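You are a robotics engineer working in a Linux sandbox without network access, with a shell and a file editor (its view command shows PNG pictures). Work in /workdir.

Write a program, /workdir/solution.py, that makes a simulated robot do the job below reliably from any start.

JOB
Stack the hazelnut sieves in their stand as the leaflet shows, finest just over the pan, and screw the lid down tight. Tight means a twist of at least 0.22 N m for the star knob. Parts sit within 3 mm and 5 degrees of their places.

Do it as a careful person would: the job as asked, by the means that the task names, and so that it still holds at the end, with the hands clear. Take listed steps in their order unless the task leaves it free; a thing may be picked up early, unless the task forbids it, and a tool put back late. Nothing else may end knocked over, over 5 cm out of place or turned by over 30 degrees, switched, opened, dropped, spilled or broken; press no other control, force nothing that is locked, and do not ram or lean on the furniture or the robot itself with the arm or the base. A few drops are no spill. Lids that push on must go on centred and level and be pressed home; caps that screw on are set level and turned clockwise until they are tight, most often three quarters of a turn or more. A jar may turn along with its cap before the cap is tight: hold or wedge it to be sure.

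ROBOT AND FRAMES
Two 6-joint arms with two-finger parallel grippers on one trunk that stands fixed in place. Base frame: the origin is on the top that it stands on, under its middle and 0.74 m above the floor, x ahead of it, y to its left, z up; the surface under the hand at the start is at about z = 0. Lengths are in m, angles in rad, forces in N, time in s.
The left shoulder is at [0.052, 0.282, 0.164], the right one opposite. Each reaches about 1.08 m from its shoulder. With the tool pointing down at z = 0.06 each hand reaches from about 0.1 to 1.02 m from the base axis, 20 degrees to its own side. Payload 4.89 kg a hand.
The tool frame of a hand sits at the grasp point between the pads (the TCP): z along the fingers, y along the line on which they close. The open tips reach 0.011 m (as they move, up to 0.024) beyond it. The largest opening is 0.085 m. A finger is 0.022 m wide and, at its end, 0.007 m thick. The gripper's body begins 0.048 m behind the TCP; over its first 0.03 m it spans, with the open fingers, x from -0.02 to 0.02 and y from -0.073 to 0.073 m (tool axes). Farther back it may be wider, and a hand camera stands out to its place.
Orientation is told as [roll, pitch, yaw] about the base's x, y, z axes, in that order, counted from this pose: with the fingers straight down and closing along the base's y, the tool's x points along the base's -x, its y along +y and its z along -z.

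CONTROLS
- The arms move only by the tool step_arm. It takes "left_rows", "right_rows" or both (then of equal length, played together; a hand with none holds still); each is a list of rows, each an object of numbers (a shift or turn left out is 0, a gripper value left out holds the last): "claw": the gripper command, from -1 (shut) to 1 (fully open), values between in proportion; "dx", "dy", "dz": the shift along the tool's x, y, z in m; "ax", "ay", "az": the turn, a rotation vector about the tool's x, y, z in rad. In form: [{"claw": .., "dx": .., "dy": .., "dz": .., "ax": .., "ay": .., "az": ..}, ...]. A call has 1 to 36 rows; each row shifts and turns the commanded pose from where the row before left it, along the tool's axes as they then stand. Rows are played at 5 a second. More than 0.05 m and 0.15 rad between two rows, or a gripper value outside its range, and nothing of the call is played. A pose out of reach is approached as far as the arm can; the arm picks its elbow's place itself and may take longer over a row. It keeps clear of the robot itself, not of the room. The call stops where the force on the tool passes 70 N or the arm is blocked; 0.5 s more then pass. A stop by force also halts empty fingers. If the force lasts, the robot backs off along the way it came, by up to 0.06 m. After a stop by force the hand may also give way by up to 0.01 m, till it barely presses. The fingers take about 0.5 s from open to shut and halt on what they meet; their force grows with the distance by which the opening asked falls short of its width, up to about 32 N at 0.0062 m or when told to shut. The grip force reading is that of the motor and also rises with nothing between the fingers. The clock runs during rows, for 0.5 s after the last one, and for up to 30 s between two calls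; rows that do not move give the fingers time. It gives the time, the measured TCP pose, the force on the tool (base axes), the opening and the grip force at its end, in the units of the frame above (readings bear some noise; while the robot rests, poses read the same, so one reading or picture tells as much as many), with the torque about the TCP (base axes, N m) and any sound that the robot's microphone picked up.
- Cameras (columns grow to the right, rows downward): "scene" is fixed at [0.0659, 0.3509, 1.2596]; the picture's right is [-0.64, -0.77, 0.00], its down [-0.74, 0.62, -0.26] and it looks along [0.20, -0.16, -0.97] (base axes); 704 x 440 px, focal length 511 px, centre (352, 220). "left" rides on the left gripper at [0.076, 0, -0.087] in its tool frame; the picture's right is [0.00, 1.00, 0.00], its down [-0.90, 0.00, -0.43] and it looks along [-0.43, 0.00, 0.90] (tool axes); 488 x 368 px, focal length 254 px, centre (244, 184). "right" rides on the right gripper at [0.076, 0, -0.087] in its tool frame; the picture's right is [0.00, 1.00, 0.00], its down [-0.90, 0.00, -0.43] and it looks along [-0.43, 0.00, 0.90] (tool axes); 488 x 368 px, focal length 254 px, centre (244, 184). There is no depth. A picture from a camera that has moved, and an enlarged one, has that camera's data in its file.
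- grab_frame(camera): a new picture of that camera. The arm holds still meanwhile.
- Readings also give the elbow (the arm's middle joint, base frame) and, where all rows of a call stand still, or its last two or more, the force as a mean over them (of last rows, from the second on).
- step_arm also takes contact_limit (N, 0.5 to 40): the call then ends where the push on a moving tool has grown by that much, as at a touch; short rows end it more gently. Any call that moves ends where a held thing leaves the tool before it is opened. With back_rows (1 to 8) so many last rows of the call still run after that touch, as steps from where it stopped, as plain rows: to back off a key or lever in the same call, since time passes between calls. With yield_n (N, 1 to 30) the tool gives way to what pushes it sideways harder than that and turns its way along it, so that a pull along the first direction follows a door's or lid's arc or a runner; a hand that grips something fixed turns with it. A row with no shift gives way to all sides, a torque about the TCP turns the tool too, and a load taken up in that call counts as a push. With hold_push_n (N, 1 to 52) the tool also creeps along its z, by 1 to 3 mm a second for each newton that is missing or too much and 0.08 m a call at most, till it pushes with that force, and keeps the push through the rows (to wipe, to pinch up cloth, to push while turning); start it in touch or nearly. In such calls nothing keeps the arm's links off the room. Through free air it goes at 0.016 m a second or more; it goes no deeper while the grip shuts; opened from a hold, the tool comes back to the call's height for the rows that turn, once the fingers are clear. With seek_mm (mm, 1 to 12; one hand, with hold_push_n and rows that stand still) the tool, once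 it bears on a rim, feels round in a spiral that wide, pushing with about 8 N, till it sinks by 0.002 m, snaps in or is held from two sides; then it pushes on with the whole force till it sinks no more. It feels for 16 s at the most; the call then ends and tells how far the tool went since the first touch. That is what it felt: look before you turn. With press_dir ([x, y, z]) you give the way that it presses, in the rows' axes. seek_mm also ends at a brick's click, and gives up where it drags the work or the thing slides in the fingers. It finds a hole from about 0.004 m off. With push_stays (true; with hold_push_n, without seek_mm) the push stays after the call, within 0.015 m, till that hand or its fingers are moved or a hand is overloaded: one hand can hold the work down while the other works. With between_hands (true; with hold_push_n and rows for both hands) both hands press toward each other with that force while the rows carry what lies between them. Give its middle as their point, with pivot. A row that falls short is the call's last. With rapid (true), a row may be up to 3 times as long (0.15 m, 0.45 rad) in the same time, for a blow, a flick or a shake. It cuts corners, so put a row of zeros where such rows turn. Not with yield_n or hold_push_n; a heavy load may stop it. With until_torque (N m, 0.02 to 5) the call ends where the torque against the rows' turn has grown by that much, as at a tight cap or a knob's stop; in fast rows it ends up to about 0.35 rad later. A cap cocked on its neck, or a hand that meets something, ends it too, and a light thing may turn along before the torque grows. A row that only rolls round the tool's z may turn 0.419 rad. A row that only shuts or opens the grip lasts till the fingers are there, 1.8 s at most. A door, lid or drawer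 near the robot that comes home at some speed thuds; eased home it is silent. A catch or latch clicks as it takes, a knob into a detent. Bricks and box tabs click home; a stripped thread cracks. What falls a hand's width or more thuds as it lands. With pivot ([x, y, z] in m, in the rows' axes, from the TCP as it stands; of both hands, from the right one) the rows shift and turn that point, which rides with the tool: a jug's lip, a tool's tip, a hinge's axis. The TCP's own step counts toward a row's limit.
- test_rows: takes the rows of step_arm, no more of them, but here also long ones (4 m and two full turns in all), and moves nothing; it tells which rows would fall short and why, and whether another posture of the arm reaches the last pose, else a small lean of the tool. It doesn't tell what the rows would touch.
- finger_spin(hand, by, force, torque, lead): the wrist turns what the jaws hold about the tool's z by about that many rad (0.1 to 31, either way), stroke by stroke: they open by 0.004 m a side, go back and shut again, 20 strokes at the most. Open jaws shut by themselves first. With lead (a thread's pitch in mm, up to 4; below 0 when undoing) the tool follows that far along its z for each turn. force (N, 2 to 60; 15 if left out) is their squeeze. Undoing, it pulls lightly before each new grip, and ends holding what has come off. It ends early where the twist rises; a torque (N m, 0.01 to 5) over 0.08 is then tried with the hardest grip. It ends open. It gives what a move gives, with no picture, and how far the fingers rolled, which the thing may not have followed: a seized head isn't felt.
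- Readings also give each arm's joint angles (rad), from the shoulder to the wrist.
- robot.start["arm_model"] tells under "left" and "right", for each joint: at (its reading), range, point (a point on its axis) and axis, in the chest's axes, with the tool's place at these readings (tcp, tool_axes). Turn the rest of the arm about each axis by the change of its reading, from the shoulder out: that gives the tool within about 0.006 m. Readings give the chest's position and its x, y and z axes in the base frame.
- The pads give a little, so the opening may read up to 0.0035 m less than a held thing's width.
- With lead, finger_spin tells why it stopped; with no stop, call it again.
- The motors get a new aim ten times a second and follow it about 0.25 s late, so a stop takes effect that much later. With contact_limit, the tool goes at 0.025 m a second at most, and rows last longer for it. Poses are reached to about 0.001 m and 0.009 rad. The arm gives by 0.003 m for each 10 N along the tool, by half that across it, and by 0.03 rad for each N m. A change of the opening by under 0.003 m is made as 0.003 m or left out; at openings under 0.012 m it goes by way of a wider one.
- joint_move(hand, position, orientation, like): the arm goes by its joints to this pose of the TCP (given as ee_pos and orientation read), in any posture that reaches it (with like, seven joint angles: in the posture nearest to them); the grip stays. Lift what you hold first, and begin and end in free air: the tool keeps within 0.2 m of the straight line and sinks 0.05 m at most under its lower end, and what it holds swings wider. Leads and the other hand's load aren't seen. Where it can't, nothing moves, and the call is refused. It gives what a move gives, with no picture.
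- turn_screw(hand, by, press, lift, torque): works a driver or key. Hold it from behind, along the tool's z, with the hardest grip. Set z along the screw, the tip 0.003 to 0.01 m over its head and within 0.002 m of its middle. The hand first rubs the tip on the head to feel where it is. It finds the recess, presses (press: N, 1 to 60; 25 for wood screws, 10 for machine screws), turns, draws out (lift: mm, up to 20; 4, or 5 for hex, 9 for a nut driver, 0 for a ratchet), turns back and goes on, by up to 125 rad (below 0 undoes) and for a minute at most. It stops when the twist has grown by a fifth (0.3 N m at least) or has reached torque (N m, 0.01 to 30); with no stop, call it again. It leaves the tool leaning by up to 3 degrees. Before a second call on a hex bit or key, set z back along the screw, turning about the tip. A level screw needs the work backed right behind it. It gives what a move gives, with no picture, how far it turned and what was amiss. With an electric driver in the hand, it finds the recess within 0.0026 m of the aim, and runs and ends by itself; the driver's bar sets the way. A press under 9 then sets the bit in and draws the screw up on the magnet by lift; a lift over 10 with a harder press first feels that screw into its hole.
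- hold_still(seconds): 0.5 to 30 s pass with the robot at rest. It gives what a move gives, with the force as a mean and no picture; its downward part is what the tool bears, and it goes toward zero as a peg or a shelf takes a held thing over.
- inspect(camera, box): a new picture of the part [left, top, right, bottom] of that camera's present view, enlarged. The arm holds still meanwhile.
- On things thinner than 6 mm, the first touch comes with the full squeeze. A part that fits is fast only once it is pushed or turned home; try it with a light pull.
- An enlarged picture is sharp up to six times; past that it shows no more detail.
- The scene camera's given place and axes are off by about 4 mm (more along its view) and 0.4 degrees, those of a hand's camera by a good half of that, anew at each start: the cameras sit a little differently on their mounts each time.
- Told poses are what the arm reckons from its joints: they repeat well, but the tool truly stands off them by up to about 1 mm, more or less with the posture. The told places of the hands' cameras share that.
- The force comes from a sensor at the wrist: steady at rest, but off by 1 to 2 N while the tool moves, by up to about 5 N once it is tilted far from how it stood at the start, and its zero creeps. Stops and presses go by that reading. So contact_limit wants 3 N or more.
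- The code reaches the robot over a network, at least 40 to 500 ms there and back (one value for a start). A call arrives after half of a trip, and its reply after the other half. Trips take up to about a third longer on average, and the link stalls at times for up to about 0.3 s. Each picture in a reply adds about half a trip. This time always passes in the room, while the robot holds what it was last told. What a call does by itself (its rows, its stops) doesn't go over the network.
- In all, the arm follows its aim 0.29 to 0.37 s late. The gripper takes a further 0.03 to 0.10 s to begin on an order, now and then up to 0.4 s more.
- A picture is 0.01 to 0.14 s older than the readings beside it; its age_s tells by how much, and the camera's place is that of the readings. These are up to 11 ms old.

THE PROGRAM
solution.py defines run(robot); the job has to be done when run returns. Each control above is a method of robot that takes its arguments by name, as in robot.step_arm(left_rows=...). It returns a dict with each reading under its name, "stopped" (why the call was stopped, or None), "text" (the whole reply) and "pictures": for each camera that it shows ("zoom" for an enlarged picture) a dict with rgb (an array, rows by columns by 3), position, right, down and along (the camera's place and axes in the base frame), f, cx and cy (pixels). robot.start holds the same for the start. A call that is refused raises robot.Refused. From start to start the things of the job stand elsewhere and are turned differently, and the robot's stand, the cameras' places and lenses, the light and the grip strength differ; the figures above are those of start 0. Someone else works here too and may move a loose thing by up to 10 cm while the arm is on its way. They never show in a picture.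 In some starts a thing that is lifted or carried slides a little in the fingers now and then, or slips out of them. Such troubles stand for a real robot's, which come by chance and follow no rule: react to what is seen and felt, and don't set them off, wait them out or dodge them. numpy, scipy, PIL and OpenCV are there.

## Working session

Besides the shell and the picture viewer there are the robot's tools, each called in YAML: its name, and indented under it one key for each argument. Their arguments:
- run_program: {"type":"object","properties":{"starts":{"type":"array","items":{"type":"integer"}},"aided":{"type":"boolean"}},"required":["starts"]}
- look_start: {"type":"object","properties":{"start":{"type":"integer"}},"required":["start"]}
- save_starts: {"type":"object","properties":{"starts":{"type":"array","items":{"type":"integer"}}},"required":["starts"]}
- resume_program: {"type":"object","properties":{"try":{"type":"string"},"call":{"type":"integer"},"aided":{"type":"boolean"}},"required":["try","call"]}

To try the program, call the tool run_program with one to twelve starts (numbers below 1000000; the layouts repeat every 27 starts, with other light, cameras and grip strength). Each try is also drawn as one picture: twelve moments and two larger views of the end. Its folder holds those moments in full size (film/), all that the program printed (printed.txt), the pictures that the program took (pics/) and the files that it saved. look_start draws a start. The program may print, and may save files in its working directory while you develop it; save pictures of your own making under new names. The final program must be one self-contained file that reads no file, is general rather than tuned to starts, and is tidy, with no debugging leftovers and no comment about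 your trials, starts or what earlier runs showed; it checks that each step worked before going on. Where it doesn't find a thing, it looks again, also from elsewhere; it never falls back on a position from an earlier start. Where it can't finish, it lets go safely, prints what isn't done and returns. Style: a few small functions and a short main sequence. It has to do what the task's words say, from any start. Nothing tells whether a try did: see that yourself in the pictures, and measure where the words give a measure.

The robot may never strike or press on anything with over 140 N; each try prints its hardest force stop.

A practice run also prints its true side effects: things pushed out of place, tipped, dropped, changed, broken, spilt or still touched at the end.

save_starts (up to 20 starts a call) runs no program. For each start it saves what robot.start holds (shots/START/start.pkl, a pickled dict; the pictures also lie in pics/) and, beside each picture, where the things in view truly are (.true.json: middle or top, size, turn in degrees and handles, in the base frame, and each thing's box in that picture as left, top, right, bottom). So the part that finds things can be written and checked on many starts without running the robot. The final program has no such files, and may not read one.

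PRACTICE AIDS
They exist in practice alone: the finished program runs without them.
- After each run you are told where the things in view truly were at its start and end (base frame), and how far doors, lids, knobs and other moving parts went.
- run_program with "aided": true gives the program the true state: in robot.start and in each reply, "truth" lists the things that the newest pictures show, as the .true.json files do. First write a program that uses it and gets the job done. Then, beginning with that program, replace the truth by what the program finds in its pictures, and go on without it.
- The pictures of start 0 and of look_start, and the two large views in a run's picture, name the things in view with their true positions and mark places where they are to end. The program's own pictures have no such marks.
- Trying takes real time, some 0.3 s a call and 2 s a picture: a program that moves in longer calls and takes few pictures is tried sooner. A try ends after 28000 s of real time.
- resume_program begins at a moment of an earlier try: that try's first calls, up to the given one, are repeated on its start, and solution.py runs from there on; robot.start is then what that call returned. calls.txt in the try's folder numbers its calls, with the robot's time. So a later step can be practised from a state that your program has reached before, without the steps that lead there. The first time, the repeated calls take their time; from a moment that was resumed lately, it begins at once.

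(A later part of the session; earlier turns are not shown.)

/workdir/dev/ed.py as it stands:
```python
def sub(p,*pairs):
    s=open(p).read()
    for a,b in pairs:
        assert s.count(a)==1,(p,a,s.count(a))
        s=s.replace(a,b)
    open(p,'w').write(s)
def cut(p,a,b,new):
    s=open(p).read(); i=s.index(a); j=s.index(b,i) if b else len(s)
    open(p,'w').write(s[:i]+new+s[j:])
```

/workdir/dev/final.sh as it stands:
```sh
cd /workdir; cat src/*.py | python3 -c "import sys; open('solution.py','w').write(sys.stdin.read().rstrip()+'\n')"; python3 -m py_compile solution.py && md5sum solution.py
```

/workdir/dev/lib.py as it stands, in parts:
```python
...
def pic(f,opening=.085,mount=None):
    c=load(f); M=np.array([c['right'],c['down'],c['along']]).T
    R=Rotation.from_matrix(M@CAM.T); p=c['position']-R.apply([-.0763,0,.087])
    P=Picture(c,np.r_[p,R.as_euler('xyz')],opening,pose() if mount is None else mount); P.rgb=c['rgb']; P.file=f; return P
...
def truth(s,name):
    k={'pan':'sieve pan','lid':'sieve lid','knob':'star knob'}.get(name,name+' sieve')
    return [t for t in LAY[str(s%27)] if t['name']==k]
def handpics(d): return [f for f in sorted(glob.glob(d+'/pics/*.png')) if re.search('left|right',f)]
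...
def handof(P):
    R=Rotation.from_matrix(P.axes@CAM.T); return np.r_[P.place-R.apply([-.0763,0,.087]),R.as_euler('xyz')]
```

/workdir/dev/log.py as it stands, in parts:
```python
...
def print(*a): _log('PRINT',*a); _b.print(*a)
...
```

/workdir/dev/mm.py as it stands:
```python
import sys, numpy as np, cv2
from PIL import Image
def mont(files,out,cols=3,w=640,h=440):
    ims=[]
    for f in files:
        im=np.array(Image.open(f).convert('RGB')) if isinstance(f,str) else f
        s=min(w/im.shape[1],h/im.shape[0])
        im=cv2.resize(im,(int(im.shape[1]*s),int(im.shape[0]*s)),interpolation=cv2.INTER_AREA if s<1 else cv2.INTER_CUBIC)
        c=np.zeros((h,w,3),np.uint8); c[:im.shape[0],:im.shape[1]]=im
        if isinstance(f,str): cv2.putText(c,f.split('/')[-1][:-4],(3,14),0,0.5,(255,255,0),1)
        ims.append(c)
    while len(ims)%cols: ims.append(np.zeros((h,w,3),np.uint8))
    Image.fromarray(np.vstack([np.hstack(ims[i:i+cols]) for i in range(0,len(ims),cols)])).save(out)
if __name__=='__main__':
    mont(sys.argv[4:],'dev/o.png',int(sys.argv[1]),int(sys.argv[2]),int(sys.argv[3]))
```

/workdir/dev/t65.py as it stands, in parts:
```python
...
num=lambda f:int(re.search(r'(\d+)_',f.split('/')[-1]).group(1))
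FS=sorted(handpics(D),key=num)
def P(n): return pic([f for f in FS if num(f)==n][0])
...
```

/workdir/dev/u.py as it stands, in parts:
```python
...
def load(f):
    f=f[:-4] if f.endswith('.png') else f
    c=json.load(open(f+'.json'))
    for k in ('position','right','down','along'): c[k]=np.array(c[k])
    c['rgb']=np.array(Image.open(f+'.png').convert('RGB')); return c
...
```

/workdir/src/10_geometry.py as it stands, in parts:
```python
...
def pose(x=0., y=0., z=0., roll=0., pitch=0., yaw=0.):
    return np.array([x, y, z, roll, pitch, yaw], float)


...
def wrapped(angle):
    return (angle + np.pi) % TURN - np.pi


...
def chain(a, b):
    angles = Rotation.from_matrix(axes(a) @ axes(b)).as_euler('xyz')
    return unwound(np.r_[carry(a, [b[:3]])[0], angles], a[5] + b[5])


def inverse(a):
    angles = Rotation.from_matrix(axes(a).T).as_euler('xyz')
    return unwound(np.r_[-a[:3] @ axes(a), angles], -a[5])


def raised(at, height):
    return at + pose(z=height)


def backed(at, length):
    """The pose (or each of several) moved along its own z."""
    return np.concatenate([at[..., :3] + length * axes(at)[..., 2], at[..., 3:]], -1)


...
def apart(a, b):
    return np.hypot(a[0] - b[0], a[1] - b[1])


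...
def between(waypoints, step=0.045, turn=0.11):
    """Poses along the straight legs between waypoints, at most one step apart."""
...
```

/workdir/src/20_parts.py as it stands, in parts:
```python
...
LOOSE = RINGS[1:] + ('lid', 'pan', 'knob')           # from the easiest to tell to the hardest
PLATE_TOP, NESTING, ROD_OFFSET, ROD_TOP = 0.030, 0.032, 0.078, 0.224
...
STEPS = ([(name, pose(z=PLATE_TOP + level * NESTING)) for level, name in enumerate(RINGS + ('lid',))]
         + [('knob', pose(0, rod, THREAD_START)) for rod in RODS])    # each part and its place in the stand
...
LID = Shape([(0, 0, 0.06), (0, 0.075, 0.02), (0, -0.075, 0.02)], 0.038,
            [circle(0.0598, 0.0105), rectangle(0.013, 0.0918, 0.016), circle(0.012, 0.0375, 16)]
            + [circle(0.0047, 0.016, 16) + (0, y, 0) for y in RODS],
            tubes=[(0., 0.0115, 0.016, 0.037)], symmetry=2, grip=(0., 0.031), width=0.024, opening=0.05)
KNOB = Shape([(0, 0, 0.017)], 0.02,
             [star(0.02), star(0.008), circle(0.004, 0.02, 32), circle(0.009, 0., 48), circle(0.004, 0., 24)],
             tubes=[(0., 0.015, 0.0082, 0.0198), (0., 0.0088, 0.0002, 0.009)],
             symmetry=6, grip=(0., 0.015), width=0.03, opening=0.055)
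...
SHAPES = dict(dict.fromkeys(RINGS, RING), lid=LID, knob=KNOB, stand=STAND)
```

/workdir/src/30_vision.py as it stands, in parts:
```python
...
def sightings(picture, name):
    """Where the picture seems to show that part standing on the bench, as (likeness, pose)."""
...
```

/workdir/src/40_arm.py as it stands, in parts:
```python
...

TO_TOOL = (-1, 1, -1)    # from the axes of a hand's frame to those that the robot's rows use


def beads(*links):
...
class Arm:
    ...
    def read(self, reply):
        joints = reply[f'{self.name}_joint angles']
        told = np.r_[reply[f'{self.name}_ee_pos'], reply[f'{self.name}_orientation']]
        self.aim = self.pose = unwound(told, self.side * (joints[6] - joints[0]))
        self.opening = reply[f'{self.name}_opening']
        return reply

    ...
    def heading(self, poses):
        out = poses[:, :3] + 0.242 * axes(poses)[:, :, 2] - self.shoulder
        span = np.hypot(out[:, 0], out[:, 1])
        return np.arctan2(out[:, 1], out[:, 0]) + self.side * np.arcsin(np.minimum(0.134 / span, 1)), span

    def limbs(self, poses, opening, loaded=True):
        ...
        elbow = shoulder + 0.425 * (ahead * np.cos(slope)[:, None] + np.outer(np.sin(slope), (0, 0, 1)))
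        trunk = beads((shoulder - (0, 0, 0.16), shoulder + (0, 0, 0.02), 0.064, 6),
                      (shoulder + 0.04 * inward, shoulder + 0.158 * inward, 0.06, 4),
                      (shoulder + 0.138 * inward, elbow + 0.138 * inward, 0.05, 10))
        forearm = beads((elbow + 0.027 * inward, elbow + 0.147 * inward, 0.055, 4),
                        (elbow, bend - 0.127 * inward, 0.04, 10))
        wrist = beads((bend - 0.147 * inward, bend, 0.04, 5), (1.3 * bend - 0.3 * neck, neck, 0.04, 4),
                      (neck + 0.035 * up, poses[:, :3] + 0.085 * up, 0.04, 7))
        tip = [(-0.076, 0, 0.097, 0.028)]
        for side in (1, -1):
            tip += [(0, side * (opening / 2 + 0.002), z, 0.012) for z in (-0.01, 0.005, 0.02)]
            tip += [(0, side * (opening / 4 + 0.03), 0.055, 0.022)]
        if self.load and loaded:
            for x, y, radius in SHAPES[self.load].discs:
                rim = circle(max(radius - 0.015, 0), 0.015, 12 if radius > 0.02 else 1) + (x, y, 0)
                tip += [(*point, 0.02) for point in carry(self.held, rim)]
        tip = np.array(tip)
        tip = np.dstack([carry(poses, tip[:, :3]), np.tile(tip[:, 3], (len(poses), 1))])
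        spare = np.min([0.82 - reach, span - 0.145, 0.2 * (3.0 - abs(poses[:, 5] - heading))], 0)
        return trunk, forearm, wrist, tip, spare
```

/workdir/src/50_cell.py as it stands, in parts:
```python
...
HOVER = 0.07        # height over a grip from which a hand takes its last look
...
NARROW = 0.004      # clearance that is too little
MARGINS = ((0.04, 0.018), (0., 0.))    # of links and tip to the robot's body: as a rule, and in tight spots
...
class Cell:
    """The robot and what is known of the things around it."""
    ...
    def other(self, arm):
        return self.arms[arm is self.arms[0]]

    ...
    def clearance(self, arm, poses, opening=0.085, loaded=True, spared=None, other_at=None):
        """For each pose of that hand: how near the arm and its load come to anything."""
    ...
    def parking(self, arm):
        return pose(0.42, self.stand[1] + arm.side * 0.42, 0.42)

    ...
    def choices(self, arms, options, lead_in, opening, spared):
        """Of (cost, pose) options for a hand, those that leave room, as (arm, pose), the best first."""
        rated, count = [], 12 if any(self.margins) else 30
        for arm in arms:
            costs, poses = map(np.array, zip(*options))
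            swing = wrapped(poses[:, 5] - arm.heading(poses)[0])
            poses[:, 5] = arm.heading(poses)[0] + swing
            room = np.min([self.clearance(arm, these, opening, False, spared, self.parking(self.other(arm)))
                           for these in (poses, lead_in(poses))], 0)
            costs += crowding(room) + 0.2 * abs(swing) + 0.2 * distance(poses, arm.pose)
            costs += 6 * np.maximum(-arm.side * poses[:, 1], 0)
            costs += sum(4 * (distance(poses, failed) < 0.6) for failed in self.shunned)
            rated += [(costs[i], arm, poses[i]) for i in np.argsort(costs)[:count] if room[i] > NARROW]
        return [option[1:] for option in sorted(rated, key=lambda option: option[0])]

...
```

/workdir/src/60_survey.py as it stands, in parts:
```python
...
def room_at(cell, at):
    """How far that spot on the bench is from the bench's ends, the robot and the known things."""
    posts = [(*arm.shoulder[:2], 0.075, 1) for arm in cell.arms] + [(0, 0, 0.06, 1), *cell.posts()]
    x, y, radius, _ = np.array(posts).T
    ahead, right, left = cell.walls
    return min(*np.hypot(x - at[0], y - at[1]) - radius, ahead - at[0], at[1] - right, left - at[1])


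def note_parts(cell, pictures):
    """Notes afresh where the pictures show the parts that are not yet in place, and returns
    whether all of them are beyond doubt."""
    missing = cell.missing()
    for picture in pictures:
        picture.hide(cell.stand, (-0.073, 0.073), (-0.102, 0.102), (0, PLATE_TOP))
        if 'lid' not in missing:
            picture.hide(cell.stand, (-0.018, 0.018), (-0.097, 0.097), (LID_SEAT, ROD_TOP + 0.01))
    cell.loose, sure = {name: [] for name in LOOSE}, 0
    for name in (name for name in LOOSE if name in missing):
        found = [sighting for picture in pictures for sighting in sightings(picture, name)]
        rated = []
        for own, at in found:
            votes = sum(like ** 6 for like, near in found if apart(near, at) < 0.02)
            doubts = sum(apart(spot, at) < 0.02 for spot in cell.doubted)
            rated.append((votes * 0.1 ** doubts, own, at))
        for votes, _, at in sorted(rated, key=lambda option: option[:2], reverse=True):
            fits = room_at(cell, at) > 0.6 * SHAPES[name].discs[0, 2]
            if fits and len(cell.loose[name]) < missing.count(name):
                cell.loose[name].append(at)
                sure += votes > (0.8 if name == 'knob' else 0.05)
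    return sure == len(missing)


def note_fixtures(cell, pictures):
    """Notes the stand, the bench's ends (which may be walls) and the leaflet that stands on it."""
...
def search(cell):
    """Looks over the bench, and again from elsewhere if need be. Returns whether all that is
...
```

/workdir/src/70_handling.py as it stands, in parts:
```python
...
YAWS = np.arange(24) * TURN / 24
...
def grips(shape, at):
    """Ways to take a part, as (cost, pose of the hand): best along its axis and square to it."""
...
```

View /workdir/dev/o.png

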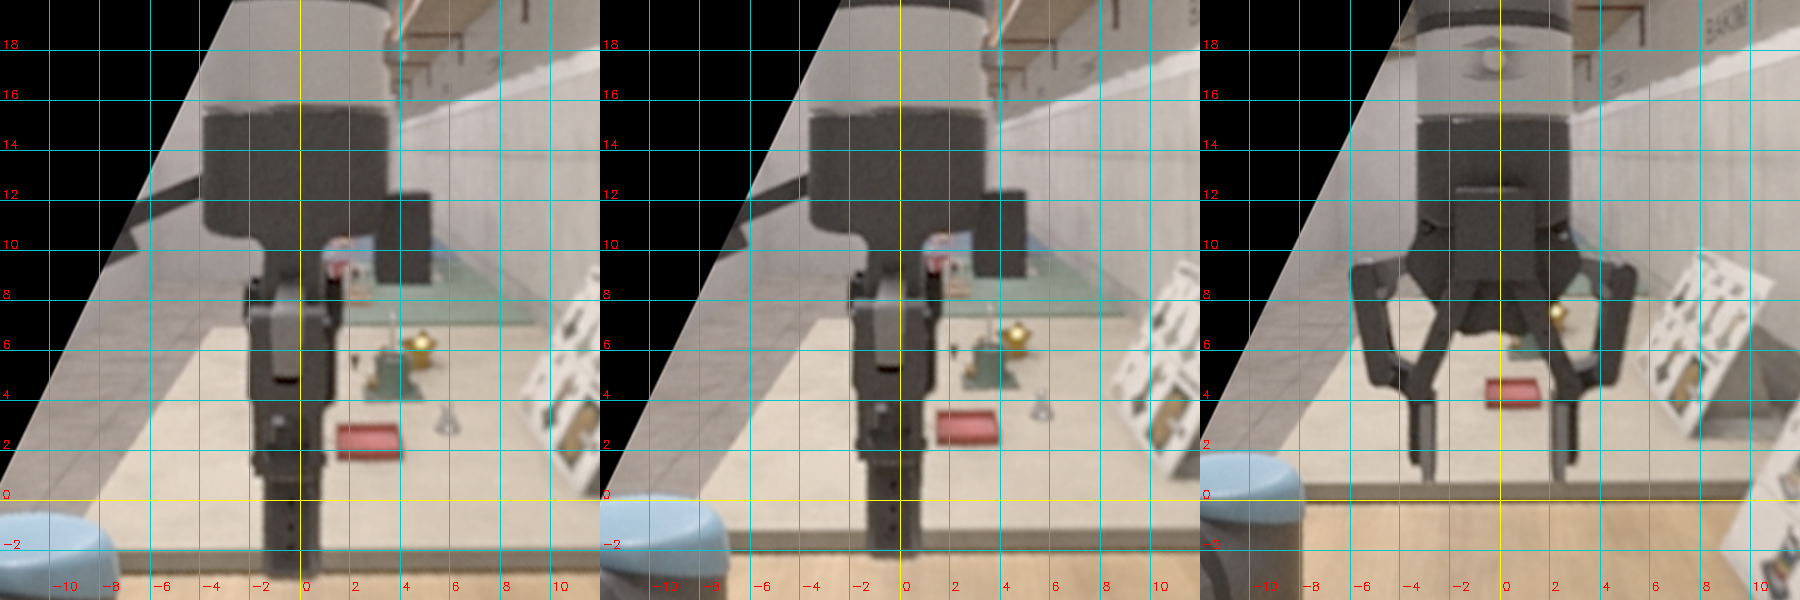

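```bash
cd /workdir; cp -r src src_bak6; cat > dev/e70.py <<'E'
exec(open('dev/ed.py').read())
sub('src/40_arm.py',("""        tip = [(-0.076, 0, 0.097, 0.028)]
        for side in (1, -1):
            tip += [(0, side * (opening / 2 + 0.002), z, 0.012) for z in (-0.01, 0.005, 0.02)]
            tip += [(0, side * (opening / 4 + 0.03), 0.055, 0.022)]
""","""        tip = list(CAMERA_AND_BLOCK)
        for side in (1, -1):
            tip += [(0, side * (opening / 2 + 0.002), z, 0.012) for z in (-0.01, 0.005, 0.02)]
            tip += [(0, side * (opening / 4 + 0.03), 0.055, 0.022), (0, side * 0.048, 0.078, 0.022)]
"""),("""robot's rows use
""","""robot's rows use
CAMERA_AND_BLOCK = ((-0.076, 0, 0.097, 0.028), (0.038, 0, 0.097, 0.024), (0.038, 0, 0.116, 0.024))
"""))
E
python3 dev/e70.py; cat dev/t62.py; cat dev/t63.py; cat > dev/t67.py <<'E'
__name__='x'
exec(open('dev/t65.py').read())
cell.stand=pose(0.38,0.17); cell.done=6; cell.loose={n:[] for n in LOOSE}
l,r=cell.arms; r.pose=cell.parking(r)
print(cell.clearance(l,np.array([pose(0.2673,0.1857,0.0823,0,0,0.234),pose(0.2659,0.1871,0.11,0,0,-0.529)]),0.055,False))
ns=[num(f) for f in FS if num(f)>262]
print([(n,handof(P(n))[:3].round(2).tolist()) for n in ns[:40]])
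E
python3 dev/t67.py
```

```text
import pickle,warnings; warnings.simplefilter('ignore')
exec(open('dev/lib.py').read())
for f in sorted(glob.glob('src/[4-8]*.py')): exec(open(f).read())
D='runs/053_start2023'
def P(n): return pic(glob.glob(f'{D}/pics/{n:03d}_*.png')[0])
class R: pass
robot=R(); robot.start=pickle.load(open('shots/1/start.pkl','rb')); cell=Cell(robot)
first=[pic(f) for f in handpics(D)[2:6]]; note_fixtures(cell,first); print('stand',cell.stand,'walls',cell.walls, 'shoulders',[a.shoulder for a in cell.arms])
cell.done=7
if __name__=='__main__':
  for n in (301,304,307,312,318,321,324,329,405,408,411,416):
    print(n,[(round(float(l),2),a[:2].round(3).tolist(),round(float(room_at(cell,a)),3)) for l,a in sightings(P(n),'knob')])
  def back(p,u,v,z):
    d=p.axes@np.r_[(np.array([u,v])-p.middle)/p.focus,1]; return p.place+d*(z-p.place[2])/d[2]
  print(back(P(329),268,49.6,.012),back(P(312),(911-610)*.8,(481-460)*.8,.012),back(P(408),(1176-610)*.8,(942-920)*.8,.012))
  print('first',identify(type('A',(),{'look':lambda s:P(285)})(),'knob',pose(.09,-.25)))
__name__='x'; exec(open('dev/t62.py').read())
cell.loose={n:[] for n in LOOSE}
def best(at):
    opts=list(grips(KNOB,at)); out=[]
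    for arm in cell.arms:
        if -arm.side*at[1]>.3: continue
        costs,poses=map(np.array,zip(*opts)); h=arm.heading(poses)[0]; poses[:,5]=h+wrapped(poses[:,5]-h)
        room=np.min([cell.clearance(arm,p,KNOB.opening,False,at,cell.parking(cell.other(arm))) for p in (poses,backed(poses,HOVER))],0)
        i=room.argmax(); out.append((room[i],arm.name,poses[i]))
    return max(out,key=lambda o:o[0])
S=cell.stand
cases={'mast':[(.071*np.cos(a),.071*np.sin(a)) for a in np.radians([0,-30,-60,-90,-110,-135])],
 'mast+1':[(.081*np.cos(a),.081*np.sin(a)) for a in np.radians([0,-30,-60,-90,-110,-135])],
 'mast+3':[(.101*np.cos(a),.101*np.sin(a)) for a in np.radians([0,-30,-60,-90,-110,-135])],
 'foot':[(.06+.093*np.cos(a),-.42+.093*np.sin(a)) for a in np.radians([135,90,45,0,-45,-90,-135])],
 'foot+3':[(.06+.123*np.cos(a),-.42+.123*np.sin(a)) for a in np.radians([135,90,45,0,-45,-90,-135])],
 'stand':[(S[0]+x,S[1]+y) for x,y in ((.088,0),(.088,-.08),(.04,-.117),(-.04,-.117),(-.088,-.08),(-.088,0))],
 'wall':[(x,-.683+.022) for x in (.1,.25,.4,.6)]+[(.785-.022,y) for y in (-.5,-.2,0)],
 'back':[(-.04,y) for y in (-.15,-.22,-.3)]}
for k,v in cases.items():
    print(k,'  '.join('%.0f%s(l%.1f)'%(r*1000,n[0],p[4]) for r,n,p in (best(pose(*s)) for s in v)))
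stand [ 0.3795  0.1712  0.      0.      0.     -0.0005] walls [ 0.833 -0.483  0.827] leaflet 132 [0.592 0.298 0.02  0.07 ] [0.816 0.81  0.02  0.27 ]
True {'red': [[0.272, -0.286]], 'yellow': [[0.408, 0.674]], 'green': [[0.236, -0.046]], 'blue': [[0.572, 0.118]], 'lid': [[0.392, 0.414]], 'pan': [[0.52, -0.062]], 'knob': [[0.264, 0.186], [0.436, -0.202]]}
[-0.0054 -0.0037]
[(265, [0.42, 0.21, 0.19]), (268, [0.42, 0.21, 0.26]), (272, [0.39, 0.41, 0.11]), (276, [0.4, 0.41, 0.04]), (278, [0.4, 0.41, 0.04]), (280, [0.39, 0.41, 0.11]), (284, [0.38, 0.17, 0.27]), (289, [0.38, 0.17, 0.24]), (292, [0.38, 0.17, 0.31]), (295, [0.27, 0.19, 0.1]), (303, [0.5, 0.27, 0.5]), (307, [0.5, -0.27, 0.5]), (310, [0.4, 0.06, 0.5]), (315, [0.4, -0.06, 0.5]), (320, [0.56, 0.3, 0.5]), (323, [0.56, -0.3, 0.5]), (326, [0.32, 0.12, 0.5]), (331, [0.32, -0.12, 0.5]), (337, [0.38, 0.28, 0.5]), (340, [0.38, -0.28, 0.5]), (343, [0.47, 0.06, 0.5]), (348, [0.47, -0.06, 0.5]), (356, [0.44, -0.21, 0.1]), (360, [0.44, -0.21, 0.03]), (362, [0.44, -0.21, 0.03]), (364, [0.44, -0.21, 0.1]), (368, [0.38, 0.25, 0.28]), (373, [0.38, 0.25, 0.24]), (377, [0.38, 0.25, 0.31]), (380, [0.13, -0.03, 0.08]), (386, [0.5, 0.27, 0.5]), (389, [0.5, -0.27, 0.5]), (392, [0.4, 0.06, 0.5]), (397, [0.4, -0.06, 0.5]), (402, [0.56, 0.3, 0.5]), (405, [0.56, -0.3, 0.5]), (408, [0.32, 0.12, 0.5]), (414, [0.32, -0.12, 0.5]), (419, [0.38, 0.28, 0.5]), (422, [0.38, -0.28, 0.5])]
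```

```bash
cd /workdir; cat > dev/t68.py <<'E'
__name__='x'
exec(open('dev/t65.py').read())
cell.stand=pose(0.38,0.17); cell.done=6
for ns in ((303,307,310,315),(303,307,310,315,320,323,326,331),(303,307,310,315,320,323,326,331,337,340,343,348)):
    ps=[P(n) for n in ns]; cell.doubted=[]; print(note_parts(cell,ps))
    found=[s for p in ps for s in sightings(p,'knob')]; seen=[]
    for own,at in sorted(found,key=lambda s:-s[0]):
        if any(apart(at,s)<.02 for s in seen): continue
        seen.append(at); cell.loose={n:[] for n in LOOSE}
        print('  ',at[:2].round(3),'votes %.2f'%sum(l**6 for l,n in found if apart(n,at)<.02),'room %.3f'%room_at(cell,at))
E
python3 dev/t68.py
```

```text
stand [ 0.3795  0.1712  0.      0.      0.     -0.0005] walls [ 0.833 -0.483  0.827] leaflet 132 [0.592 0.298 0.02  0.07 ] [0.816 0.81  0.02  0.27 ]
True {'red': [[0.272, -0.286]], 'yellow': [[0.408, 0.674]], 'green': [[0.236, -0.046]], 'blue': [[0.572, 0.118]], 'lid': [[0.392, 0.414]], 'pan': [[0.52, -0.062]], 'knob': [[0.264, 0.186], [0.436, -0.202]]}
True
   [ 0.436 -0.202] votes 1.91 room 0.272
   [0.268 0.186] votes 1.88 room 0.041
   [0.1  0.37] votes 0.66 room -0.011
   [ 0.096 -0.362] votes 0.32 room -0.007
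   [ 0.06  -0.022] votes 0.17 room 0.004
   [0.092 0.394] votes 0.30 room -0.034
   [0.464 0.206] votes 0.13 room 0.013
   [ 0.1   -0.386] votes 0.12 room -0.022
   [0.464 0.234] votes 0.11 room 0.013
   [ 0.824 -0.098] votes 0.10 room 0.009
   [0.828 0.154] votes 0.10 room 0.005
   [0.384 0.282] votes 0.10 room 0.012
   [0.024 0.554] votes 0.10 room 0.064
   [0.044 0.45 ] votes 0.10 room -0.041
   [ 0.04  -0.026] votes 0.10 room -0.012
   [ 0.824 -0.126] votes 0.09 room 0.009
   [0.828 0.182] votes 0.09 room 0.005
   [0.652 0.286] votes 0.08 room -0.007
   [0.004 0.498] votes 0.08 room 0.021
   [0.064 0.354] votes 0.13 room -0.009
   [0.3   0.206] votes 0.06 room 0.009
   [0.828 0.214] votes 0.06 room 0.005
   [ 0.12  -0.386] votes 0.06 room -0.006
   [-0.056  0.31 ] votes 0.05 room 0.085
   [0.116 0.462] votes 0.05 room -0.005
   [ 0.02  -0.458] votes 0.05 room -0.020
   [ 0.824 -0.154] votes 0.05 room 0.009
True
   [ 0.436 -0.202] votes 3.88 room 0.272
   [0.268 0.186] votes 3.86 room 0.041
   [0.1  0.37] votes 1.12 room -0.011
   [ 0.068 -0.018] votes 0.51 room 0.010
   [ 0.108 -0.386] votes 0.57 room -0.016
   [ 0.096 -0.362] votes 0.32 room -0.007
   [ 0.076 -0.334] votes 0.29 room 0.013
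   [0.12  0.458] votes 0.24 room -0.004
   [0.092 0.394] votes 0.38 room -0.034
   [0.464 0.206] votes 0.13 room 0.013
   [0.464 0.234] votes 0.11 room 0.013
   [0.08  0.358] votes 0.24 room -0.010
   [-0.076  0.218] votes 0.11 room 0.168
   [ 0.12  -0.446] votes 0.10 room -0.010
   [ 0.824 -0.098] votes 0.10 room 0.009
   [0.828 0.154] votes 0.10 room 0.005
   [0.056 0.526] votes 0.10 room 0.031
   [0.384 0.282] votes 0.18 room 0.012
   [0.024 0.554] votes 0.10 room 0.064
   [0.044 0.45 ] votes 0.10 room -0.041
   [ 0.04  -0.026] votes 0.15 room -0.012
   [ 0.824 -0.126] votes 0.09 room 0.009
   [0.828 0.182] votes 0.09 room 0.005
   [-0.076  0.266] votes 0.08 room 0.130
   [0.48  0.138] votes 0.08 room 0.029
   [0.652 0.286] votes 0.08 room -0.007
   [-0.032  0.282] votes 0.08 room 0.091
   [0.248 0.082] votes 0.08 room 0.061
   [-0.016  0.382] votes 0.08 room 0.010
   [0.004 0.498] votes 0.08 room 0.021
   [0.48  0.254] votes 0.08 room 0.029
   [-0.076  0.154] votes 0.14 room 0.112
   [-0.076 -0.186] votes 0.13 room 0.141
   [0.832 0.206] votes 0.13 room 0.001
   [0.052 0.358] votes 0.19 room -0.013
   [0.3   0.206] votes 0.06 room 0.009
   [-0.068  0.19 ] votes 0.12 room 0.142
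   [-0.076 -0.146] votes 0.12 room 0.105
   [-0.068  0.082] votes 0.11 room 0.047
   [-0.068  0.13 ] votes 0.11 room 0.087
   [0.132 0.434] votes 0.06 room -0.002
   [ 0.056 -0.346] votes 0.06 room -0.001
   [-0.076  0.294] votes 0.06 room 0.110
   [-0.056  0.31 ] votes 0.05 room 0.085
   [0.032 0.038] votes 0.05 room -0.010
   [ 0.02  -0.458] votes 0.05 room -0.020
   [-0.064 -0.254] votes 0.05 room 0.132
   [-0.068 -0.106] votes 0.05 room 0.066
   [ 0.824 -0.154] votes 0.05 room 0.009
   [-0.036 -0.27 ] votes 0.05 room 0.103
   [0.828 0.246] votes 0.05 room 0.005
True
   [ 0.436 -0.202] votes 5.85 room 0.272
   [0.268 0.186] votes 5.33 room 0.041
   [0.1  0.37] votes 1.72 room -0.011
   [ 0.068 -0.018] votes 0.89 room 0.010
   [ 0.108 -0.386] votes 0.84 room -0.016
   [ 0.096 -0.362] votes 0.69 room -0.007
   [ 0.076 -0.334] votes 0.29 room 0.013
   [0.12  0.458] votes 0.31 room -0.004
   [0.092 0.394] votes 0.70 room -0.034
   [0.464 0.206] votes 0.13 room 0.013
   [ 0.032 -0.026] votes 0.27 room -0.019
   [0.464 0.234] votes 0.11 room 0.013
   [0.08  0.358] votes 0.32 room -0.010
   [-0.076  0.218] votes 0.11 room 0.168
   [ 0.12  -0.446] votes 0.10 room -0.010
   [ 0.824 -0.098] votes 0.10 room 0.009
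   [0.828 0.154] votes 0.10 room 0.005
   [0.056 0.526] votes 0.10 room 0.031
   [0.384 0.282] votes 0.18 room 0.012
   [0.024 0.554] votes 0.10 room 0.064
   [0.028 0.034] votes 0.29 room -0.016
   [0.044 0.45 ] votes 0.10 room -0.041
   [-0.008 -0.234] votes 0.09 room 0.123
   [ 0.824 -0.126] votes 0.09 room 0.009
   [0.828 0.182] votes 0.09 room 0.005
   [-0.076  0.266] votes 0.08 room 0.130
   [0.48  0.138] votes 0.08 room 0.029
   [0.652 0.286] votes 0.08 room -0.007
   [-0.032  0.282] votes 0.08 room 0.091
   [0.248 0.082] votes 0.08 room 0.061
   [-0.016  0.382] votes 0.08 room 0.010
   [0.004 0.498] votes 0.08 room 0.021
   [0.48  0.254] votes 0.08 room 0.029
   [0.032 0.498] votes 0.07 room 0.008
   [-0.076  0.154] votes 0.14 room 0.112
   [ 0.096 -0.45 ] votes 0.07 room -0.028
   [-0.076 -0.186] votes 0.13 room 0.141
   [0.832 0.206] votes 0.13 room 0.001
   [-0.068  0.722] votes 0.07 room 0.105
   [-0.016  0.338] votes 0.07 room 0.037
   [0.052 0.358] votes 0.27 room -0.013
   [0.3   0.206] votes 0.06 room 0.009
   [-0.068  0.694] votes 0.06 room 0.133
   [-0.068  0.19 ] votes 0.12 room 0.142
   [-0.076 -0.146] votes 0.12 room 0.105
   [-0.068  0.082] votes 0.11 room 0.047
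   [-0.068  0.13 ] votes 0.11 room 0.087
   [0.132 0.434] votes 0.13 room -0.002
   [0.02  0.446] votes 0.06 room -0.027
   [ 0.056 -0.346] votes 0.06 room -0.001
   [-0.068  0.638] votes 0.06 room 0.178
   [-0.068  0.666] votes 0.06 room 0.161
   [-0.076  0.294] votes 0.06 room 0.110
   [-0.016  0.226] votes 0.06 room 0.133
   [-0.056  0.31 ] votes 0.05 room 0.085
   [-0.068  0.75 ] votes 0.05 room 0.077
   [ 0.02  -0.458] votes 0.05 room -0.020
   [-0.064 -0.254] votes 0.05 room 0.132
   [-0.068 -0.106] votes 0.05 room 0.066
   [-0.068  0.782] votes 0.05 room 0.045
   [ 0.824 -0.154] votes 0.05 room 0.009
   [-0.036 -0.27 ] votes 0.05 room 0.103
   [0.828 0.246] votes 0.05 room 0.005
```

```bash
cd /workdir; python3 - <<'E'
exec(open('dev/ed.py').read())
sub('src/60_survey.py',("0.1 ** doubts","0.3 ** doubts"))
E
python3 -c "
import json; L=json.load(open('dev/layouts.json')); print(L['4']); print(L.keys())"; grep -l "stand" dev/t*.py | head -50; ls dev/*.json dev/*.pkl 2>/dev/null
```

```text
[{'name': 'sieve pan', 'centre': [0.524, -0.065, 0.02], 'size': [0.121, 0.121, 0.04], 'yaw': -103.0, 'tilt': 0, 'foot_top_z': [0.0, 0.04]}, {'name': 'red sieve', 'centre': [0.271, -0.292, 0.02], 'size': [0.121, 0.121, 0.04], 'yaw': 70.0, 'tilt': 0, 'foot_top_z': [0.0, 0.04]}, {'name': 'yellow sieve', 'centre': [0.406, 0.683, 0.02], 'size': [0.121, 0.121, 0.04], 'yaw': -153.0, 'tilt': 0, 'foot_top_z': [0.0, 0.04], 'box': [312, 29, 392, 111]}, {'name': 'green sieve', 'centre': [0.235, -0.048, 0.02], 'size': [0.121, 0.121, 0.04], 'yaw': -81.0, 'tilt': 0, 'foot_top_z': [0.0, 0.04]}, {'name': 'blue sieve', 'centre': [0.573, 0.119, 0.02], 'size': [0.121, 0.121, 0.04], 'yaw': 53.0, 'tilt': 0, 'foot_top_z': [0.0, 0.04], 'box': [7, 134, 83, 197]}, {'name': 'sieve lid', 'centre': [0.392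, 0.41, 0.019], 'size': [0.184, 0.12, 0.038], 'yaw': 162.0, 'tilt': 0, 'foot_top_z': [0.0, 0.038], 'box': [153, 0, 224, 119]}, {'name': 'star knob', 'centre': [0.266, 0.186, 0.01], 'size': [0.034, 0.034, 0.02], 'yaw': 15.0, 'tilt': 0, 'foot_top_z': [0.0, 0.02]}, {'name': 'star knob', 'centre': [0.441, -0.207, 0.01], 'size': [0.034, 0.034, 0.02], 'yaw': -50.0, 'tilt': 0, 'foot_top_z': [0.0, 0.02]}, {'name': 'leaflet', 'centre': [0.659, 0.494, 0.133], 'size': [0.42, 0.193, 0.265], 'yaw': -86.0, 'tilt': 0, 'foot_top_z': [0.0, 0.265], 'box': [111, 151, 371, 336]}]
dict_keys(['0', '1', '2', '3', '4', '5', '6', '7', '8', '9', '10', '11', '12', '13', '14', '15', '16', '17', '18', '19', '20', '21', '22', '23', '24', '25', '26'])
dev/t1.py
dev/t10.py
dev/t11.py
dev/t13.py
dev/t16.py
dev/t22.py
dev/t23.py
dev/t24.py
dev/t25.py
dev/t27.py
dev/t28.py
dev/t30.py
dev/t31.py
dev/t41.py
dev/t42.py
dev/t49.py
dev/t57.py
dev/t59.py
dev/t6.py
dev/t62.py
dev/t63.py
dev/t64.py
dev/t65.py
dev/t67.py
dev/t68.py
dev/t8.py
dev/t9.py
dev/ba.pkl
dev/cases.pkl
dev/cells.pkl
dev/layouts.json
dev/prof.pkl
dev/state2023.pkl
```

```bash
cd /workdir; cat > dev/t69.py <<'E'
import pickle,warnings,sys; warnings.simplefilter('ignore')
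exec(open('dev/lib.py').read())
SRC=sys.argv[1]
for f in sorted(glob.glob(SRC+'/[4-8]*.py')): exec(open(f).read())
class R: pass
robot=R(); robot.start=pickle.load(open('shots/1/start.pkl','rb'))
try: CELLS=pickle.load(open('dev/fix27.pkl','rb'))
except Exception:
    CELLS={}
    for k in range(27):
        D=sorted(glob.glob('runs/05[1-4]_start%d'%(2000+(k-2000)%27)))[0]; c=Cell(robot)
        fs=sorted(handpics(D),key=lambda f:int(re.search(r'(\d+)_',f.split('/')[-1]).group(1)))
        note_fixtures(c,[pic(f) for f in fs[2:6]]); CELLS[k]=(c.stand,c.walls,c.leaflet); gc.collect()
    pickle.dump(CELLS,open('dev/fix27.pkl','wb'))
for k in range(27):
    cell=Cell(robot); cell.stand,cell.walls,cell.leaflet=CELLS[k]
    cell.loose={n:[pose(*t['centre'][:2],yaw=np.radians(t['yaw'])+(np.pi/2 if n=='lid' else 0)) for t in truth(k,n)] for n in LOOSE}
    out=[]
    for cell.done,(name,place) in enumerate(STEPS):
        for a in cell.arms: a.pose=a.aim=raised(cell.stand,0.3)
        at=cell.loose[name][0]; sh=SHAPES[name]
        ch=cell.choices(cell.arms,list(grips(sh,at)),lambda h:backed(h,HOVER),sh.opening,at)
        arm,h=ch[0]
        room=cell.clearance(arm,np.array([h,backed(h,HOVER)]),sh.opening,False,at,cell.parking(cell.other(arm))).min()
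        arm.held=chain(inverse(h),cell.loose[name].pop(0)); arm.load=name; seat=chain(cell.stand,place); lift=ROD_TOP+0.04-seat[2]
        opts=[(0.,chain(seat+pose(yaw=y),inverse(arm.held))) for y in (YAWS[::12] if sh is LID else YAWS)]
        c2=cell.choices([arm],opts,lambda h:raised(h,lift),sh.opening,cell.stand)
        r2=cell.clearance(arm,between([c2[0][1],raised(c2[0][1],lift)],0.01),sh.opening,False,cell.stand,cell.parking(cell.other(arm))).min() if c2 else -1
        arm.load=None
        out.append('%s%2.0f/%2.0f%s'%(arm.name[0],room*1000,r2*1000,' l%.1f'%h[4] if abs(h[4])>.05 else ''))
    print(k,cell.stand[:2].round(2),' | '.join(out),flush=True)
E
time python3 dev/t69.py src
```

```text
0 [0.38 0.07] r81/27 | l81/27 | l64/26 | r46/37 | l42/28 l0.4 | l73/35 | r20/15 l0.2 | r73/15
1 [ 0.38 -0.03] r33/26 | r63/26 | l51/27 | r30/37 | l32/46 | l89/35 | r20/15 | l42/15
2 [ 0.33 -0.03] r50/26 | r43/26 | l30/27 | r38/40 l0.6 | l29/35 | l89/35 | r34/15 | r46/15 l0.4
3 [ 0.38 -0.13] r81/26 | r81/26 | l34/33 l0.2 | r30/37 | r58/35 | l83/35 | r28/15 l0.6 | r36/15 l0.6
4 [0.38 0.17] r42/27 | l36/27 | l81/26 | l56/37 | l38/35 | l41/35 | l11/15 l-0.2 | r29/15
5 [0.38 0.12] r30/27 | l81/27 | l52/26 | r31/37 | l31/35 | l48/35 | r73/15 | r73/15
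6 [0.37 0.03] r81/27 | r81/27 | l81/26 | r56/37 | l50/35 | l44/35 | r20/15 l0.8 | r23/15 l0.2
7 [ 0.38 -0.03] r58/26 | r52/26 | l35/27 | r39/37 l0.2 | l45/35 | l72/35 | r37/15 | r46/15
8 [ 0.38 -0.03] r63/26 | r35/26 | l32/27 | r54/37 | l38/46 | l65/35 | r65/15 | r44/15
9 [0.38 0.02] r81/27 | l30/27 | l33/33 l0.2 | r31/37 | l32/35 | l89/35 | r39/15 | r49/15 l0.6
10 [0.33 0.07] r56/27 | r81/27 | l69/26 | r42/37 | l29/35 | l78/35 | r27/15 | r26/15 l0.2
11 [ 0.38 -0.02] r44/26 | r30/26 | l24/27 | r39/37 l0.2 | l69/35 | l53/35 | r50/15 | r73/15
12 [0.38 0.07] r81/26 | r81/27 | l25/24 l0.4 | r31/37 | l32/35 | l30/35 | r73/15 | r43/15 l0.4
13 [0.33 0.02] r81/27 | l57/27 | l30/26 | r36/37 | l31/46 | l74/35 | r26/15 l0.4 | r61/15
14 [0.33 0.02] r81/27 | r34/27 | l36/24 l0.4 | r32/37 | l37/46 | l53/35 | r41/15 | r46/15 l0.2
15 [0.38 0.02] r29/27 | r76/27 | l32/26 | r34/37 | l34/35 | l79/35 | r35/15 | r39/15
16 [ 0.33 -0.08] r64/26 | r39/26 | l65/27 | r30/34 l0.4 | l31/46 | l63/35 | r 5/15 l-0.2 | r19/15
17 [ 0.38 -0.03] r64/26 | r36/27 | l32/27 | r25/37 | l66/35 | l86/35 | r31/15 | r51/15
18 [0.33 0.02] r35/27 | l55/27 | l30/26 | r49/37 | l33/32 l0.2 | l88/35 | r52/15 l0.2 | r73/15
19 [ 0.38 -0.03] r81/26 | r33/26 | l22/27 | r33/37 | l66/46 | l89/35 | r22/15 | r27/15 l0.2
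20 [0.38 0.07] r70/27 | l42/27 | l35/26 | r36/37 | l33/35 | l56/35 | r41/15 l0.6 | r73/15
21 [0.38 0.07] r33/27 | r36/27 | l34/33 l0.2 | r66/37 | l35/35 | l54/35 | r39/15 l0.2 | r73/15Traceback (most recent call last):
  File "/workdir/dev/t69.py", line 21, in <module>
    at=cell.loose[name][0]; sh=SHAPES[name]
       ~~~~~~~~~~~~~~~~^^^
IndexError: list index out of range

real	4m50.405s
user	4m47.476s
sys	0m1.026s
```

```bash
cd /workdir; cat > dev/t70.py <<'E'
import pickle,warnings,sys; warnings.simplefilter('ignore')
exec(open('dev/lib.py').read())
for f in sorted(glob.glob('src/[4-8]*.py')): exec(open(f).read())
class R: pass
robot=R(); robot.start=pickle.load(open('shots/1/start.pkl','rb'))
CELLS=pickle.load(open('dev/fix27.pkl','rb'))
for k in (16,4,22,23,24,25,26):
    cell=Cell(robot); cell.stand,cell.walls,cell.leaflet=CELLS[k]; cell.done=6
    cell.loose['knob']=[pose(*t['centre'][:2],yaw=np.radians(t['yaw'])) for t in truth(k,'knob')]
    print(k,cell.stand[:2].round(3))
    for at in cell.loose['knob']:
        print('  knob',at[:2],(at-cell.stand)[:2].round(3))
        for a in cell.arms: a.pose=a.aim=raised(cell.stand,0.3)
        ch=cell.choices(cell.arms,list(grips(KNOB,at)),lambda h:backed(h,HOVER),KNOB.opening,at)
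        for arm,h in ch[:4 if k in (16,4) else 1]:
            rm=cell.clearance(arm,np.array([h,backed(h,HOVER)]),KNOB.opening,False,at,cell.parking(cell.other(arm)))
            print('     ',arm.name,h[3:].round(2),rm.round(3))
        if k in (16,4):
          for arm in cell.arms:
            c,poses=map(np.array,zip(*grips(KNOB,at))); h=arm.heading(poses)[0]; poses[:,5]=h+wrapped(poses[:,5]-h)
            room=np.min([cell.clearance(arm,p,KNOB.opening,False,at,cell.parking(cell.other(arm))) for p in (poses,backed(poses,HOVER))],0)
            print('     best room by lean',arm.name,(room.reshape(24,11).max(0)*1000).round())
E
python3 dev/t70.py
```

```text
16 [ 0.332 -0.079]
  knob [ 0.297 -0.2  ] [-0.035 -0.121]
      right [ 0.   -0.2   1.71] [0.005 0.013]
      left [ 0.   -0.2   1.71] [0.005 0.013]
      left [ 0.   -0.4   1.71] [0.006 0.012]
      left [ 0.    0.6  -1.43] [0.007 0.016]
     best room by lean left [-14.  -7.   7.   6.   5.  -2.  -1.  -1.   7.  -7. -12.]
     best room by lean right [-14.   0.  -0.   2.   5.  -2.  -1.  -1.  -0.   0.   3.]
  knob [ 0.308 -0.262] [-0.024 -0.183]
      right [ 0.    0.   -0.65] [0.019 0.027]
      right [0.   0.   1.45] [0.019 0.028]
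      right [0.  0.  2.5] [0.019 0.027]
      right [ 0.    0.2  -0.65] [0.02 0.05]
     best room by lean left [-14.   8.  13.  28.  20.   9.  27.  28.  13.   8.   5.]
     best room by lean right [-14.  12.  36.  28.  27.  19.  27.  28.  36.  36.  31.]
4 [0.375 0.173]
  knob [0.266 0.186] [-0.109  0.013]
      left [-0.   -0.2   0.26] [0.011 0.024]
      left [ 0.   -0.2   0.52] [0.012 0.024]
      left [ 0.   -0.4   0.52] [0.013 0.049]
      right [ 0.   -0.4   0.52] [0.013 0.014]
     best room by lean left [-14.   2.  13.  13.  12.  -1.  -1.   7.  13.   2.   2.]
     best room by lean right [-14.  -1.   2.  13.   6.  -2.  -1.   7.  -1.  -1.  -1.]
  knob [ 0.441 -0.207] [ 0.066 -0.38 ]
      right [0.   0.   0.17] [0.042 0.029]
      right [ 0.    0.   -0.87] [0.042 0.029]
      right [0.   0.   1.22] [0.042 0.029]
      right [ 0.    0.   -1.92] [0.042 0.029]
     best room by lean left [-14.  12.  37.  60.   7. -51.   7.  67.  58.  46.  31.]
     best room by lean right [-14.  12.  37.  45.  45.  29.  45.  46.  46.  46.  31.]
22 [0.38  0.169]
  knob [0.253 0.088] [-0.127 -0.081]
      left [ 0.    0.   -0.19] [0.038 0.04 ]
23 [0.378 0.072]
  knob [ 0.323 -0.393] [-0.055 -0.465]
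      right [0.   0.2  0.31] [0.043 0.056]
  knob [ 0.413 -0.085] [ 0.035 -0.157]
      right [ 0.   -0.2   1.69] [0.03  0.043]
24 [ 0.379 -0.131]
  knob [ 0.499 -0.212] [ 0.12  -0.081]
      right [0.   0.2  0.33] [0.027 0.036]
  knob [ 0.409 -0.578] [ 0.03  -0.447]
      right [ 0.    0.   -0.94] [0.073 0.104]
25 [ 0.331 -0.029]
  knob [ 0.205 -0.135] [-0.126 -0.106]
      right [0.   0.   0.93] [0.032 0.043]
26 [0.383 0.166]
  knob [ 0.356 -0.054] [-0.027 -0.22 ]
      right [0.   0.   0.51] [0.044 0.044]
  knob [ 0.337 -0.293] [-0.046 -0.459]
      right [-0.    0.2   0.17] [0.019 0.021]
```

```bash
cd /workdir; cat > dev/t71.py <<'E'
import pickle,warnings,sys; warnings.simplefilter('ignore')
exec(open('dev/lib.py').read())
for f in sorted(glob.glob(sys.argv[1]+'/[4-8]*.py')): exec(open(f).read())
class R: pass
robot=R(); robot.start=pickle.load(open('shots/1/start.pkl','rb'))
CELLS=pickle.load(open('dev/fix27.pkl','rb'))
cell=Cell(robot); cell.stand,cell.walls,cell.leaflet=CELLS[16]; cell.done=7; S=cell.stand; S[5]=0
def best(at):
    out=[]
    for arm in cell.arms:
        c,poses=map(np.array,zip(*grips(KNOB,at))); h=arm.heading(poses)[0]; poses[:,5]=h+wrapped(poses[:,5]-h)
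        room=np.min([cell.clearance(arm,p,KNOB.opening,False,at,cell.parking(cell.other(arm))) for p in (poses,backed(poses,HOVER))],0)
        out.append(room.max())
    return max(out)*1000
cell.margins=MARGINS[1]
for d in (0.017,0.021,0.027,0.037):
    print(d,'side',[round(best(S+pose(x,-0.1-d,yaw=.13))) for x in (-.07,-.035,0,.035,.07)],'back',[round(best(S+pose(-.0705-d,y,yaw=.13))) for y in (-.1,-.05,0,.05)],'front',[round(best(S+pose(.0705+d,y,yaw=.13))) for y in (-.1,-.05,0)],flush=True)
E
python3 dev/t71.py src & python3 dev/t71.py src_bak6 > /tmp/old.txt; wait; cat /tmp/old.txt; nproc
```

```text
0.017 side [17, 4, 4, 5, 19] back [16, 3, 3, 3] front [18, 3, 3]
0.021 side [16, 8, 8, 9, 23] back [17, 7, 7, 7] front [22, 7, 7]
0.027 side [19, 14, 14, 15, 28] back [21, 13, 13, 13] front [28, 13, 13]
0.037 side [26, 24, 24, 24, 34] back [28, 23, 23, 21] front [35, 23, 23]
0.017 side [17, 4, 4, 5, 19] back [16, 3, 3, 3] front [18, 3, 3]
0.021 side [19, 8, 8, 9, 23] back [20, 7, 7, 7] front [22, 7, 7]
0.027 side [22, 14, 14, 15, 28] back [23, 13, 13, 13] front [28, 13, 13]
0.037 side [29, 24, 24, 24, 34] back [29, 23, 23, 21] front [35, 23, 23]
2
```

```bash
cd /workdir; python3 - <<'E'
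exec(open('dev/ed.py').read())
sub('src/50_cell.py',("rated, count = [], 12 if any(self.margins) else 30","rated, (count, least) = [], (12, NARROW) if any(self.margins) else (30, 0.)"),("if room[i] > NARROW]","if room[i] > least]"))
E
sh dev/final.sh; awk 'length>110' solution.py; python3 -c "print([(s,s%27) for s in (3001,3028,3013,3040,3025,3012)])"
```

```text
f753c7a3e705ad2dfbf14b997316590e  solution.py
[(3001, 4), (3028, 4), (3013, 16), (3040, 16), (3025, 1), (3012, 15)]
```

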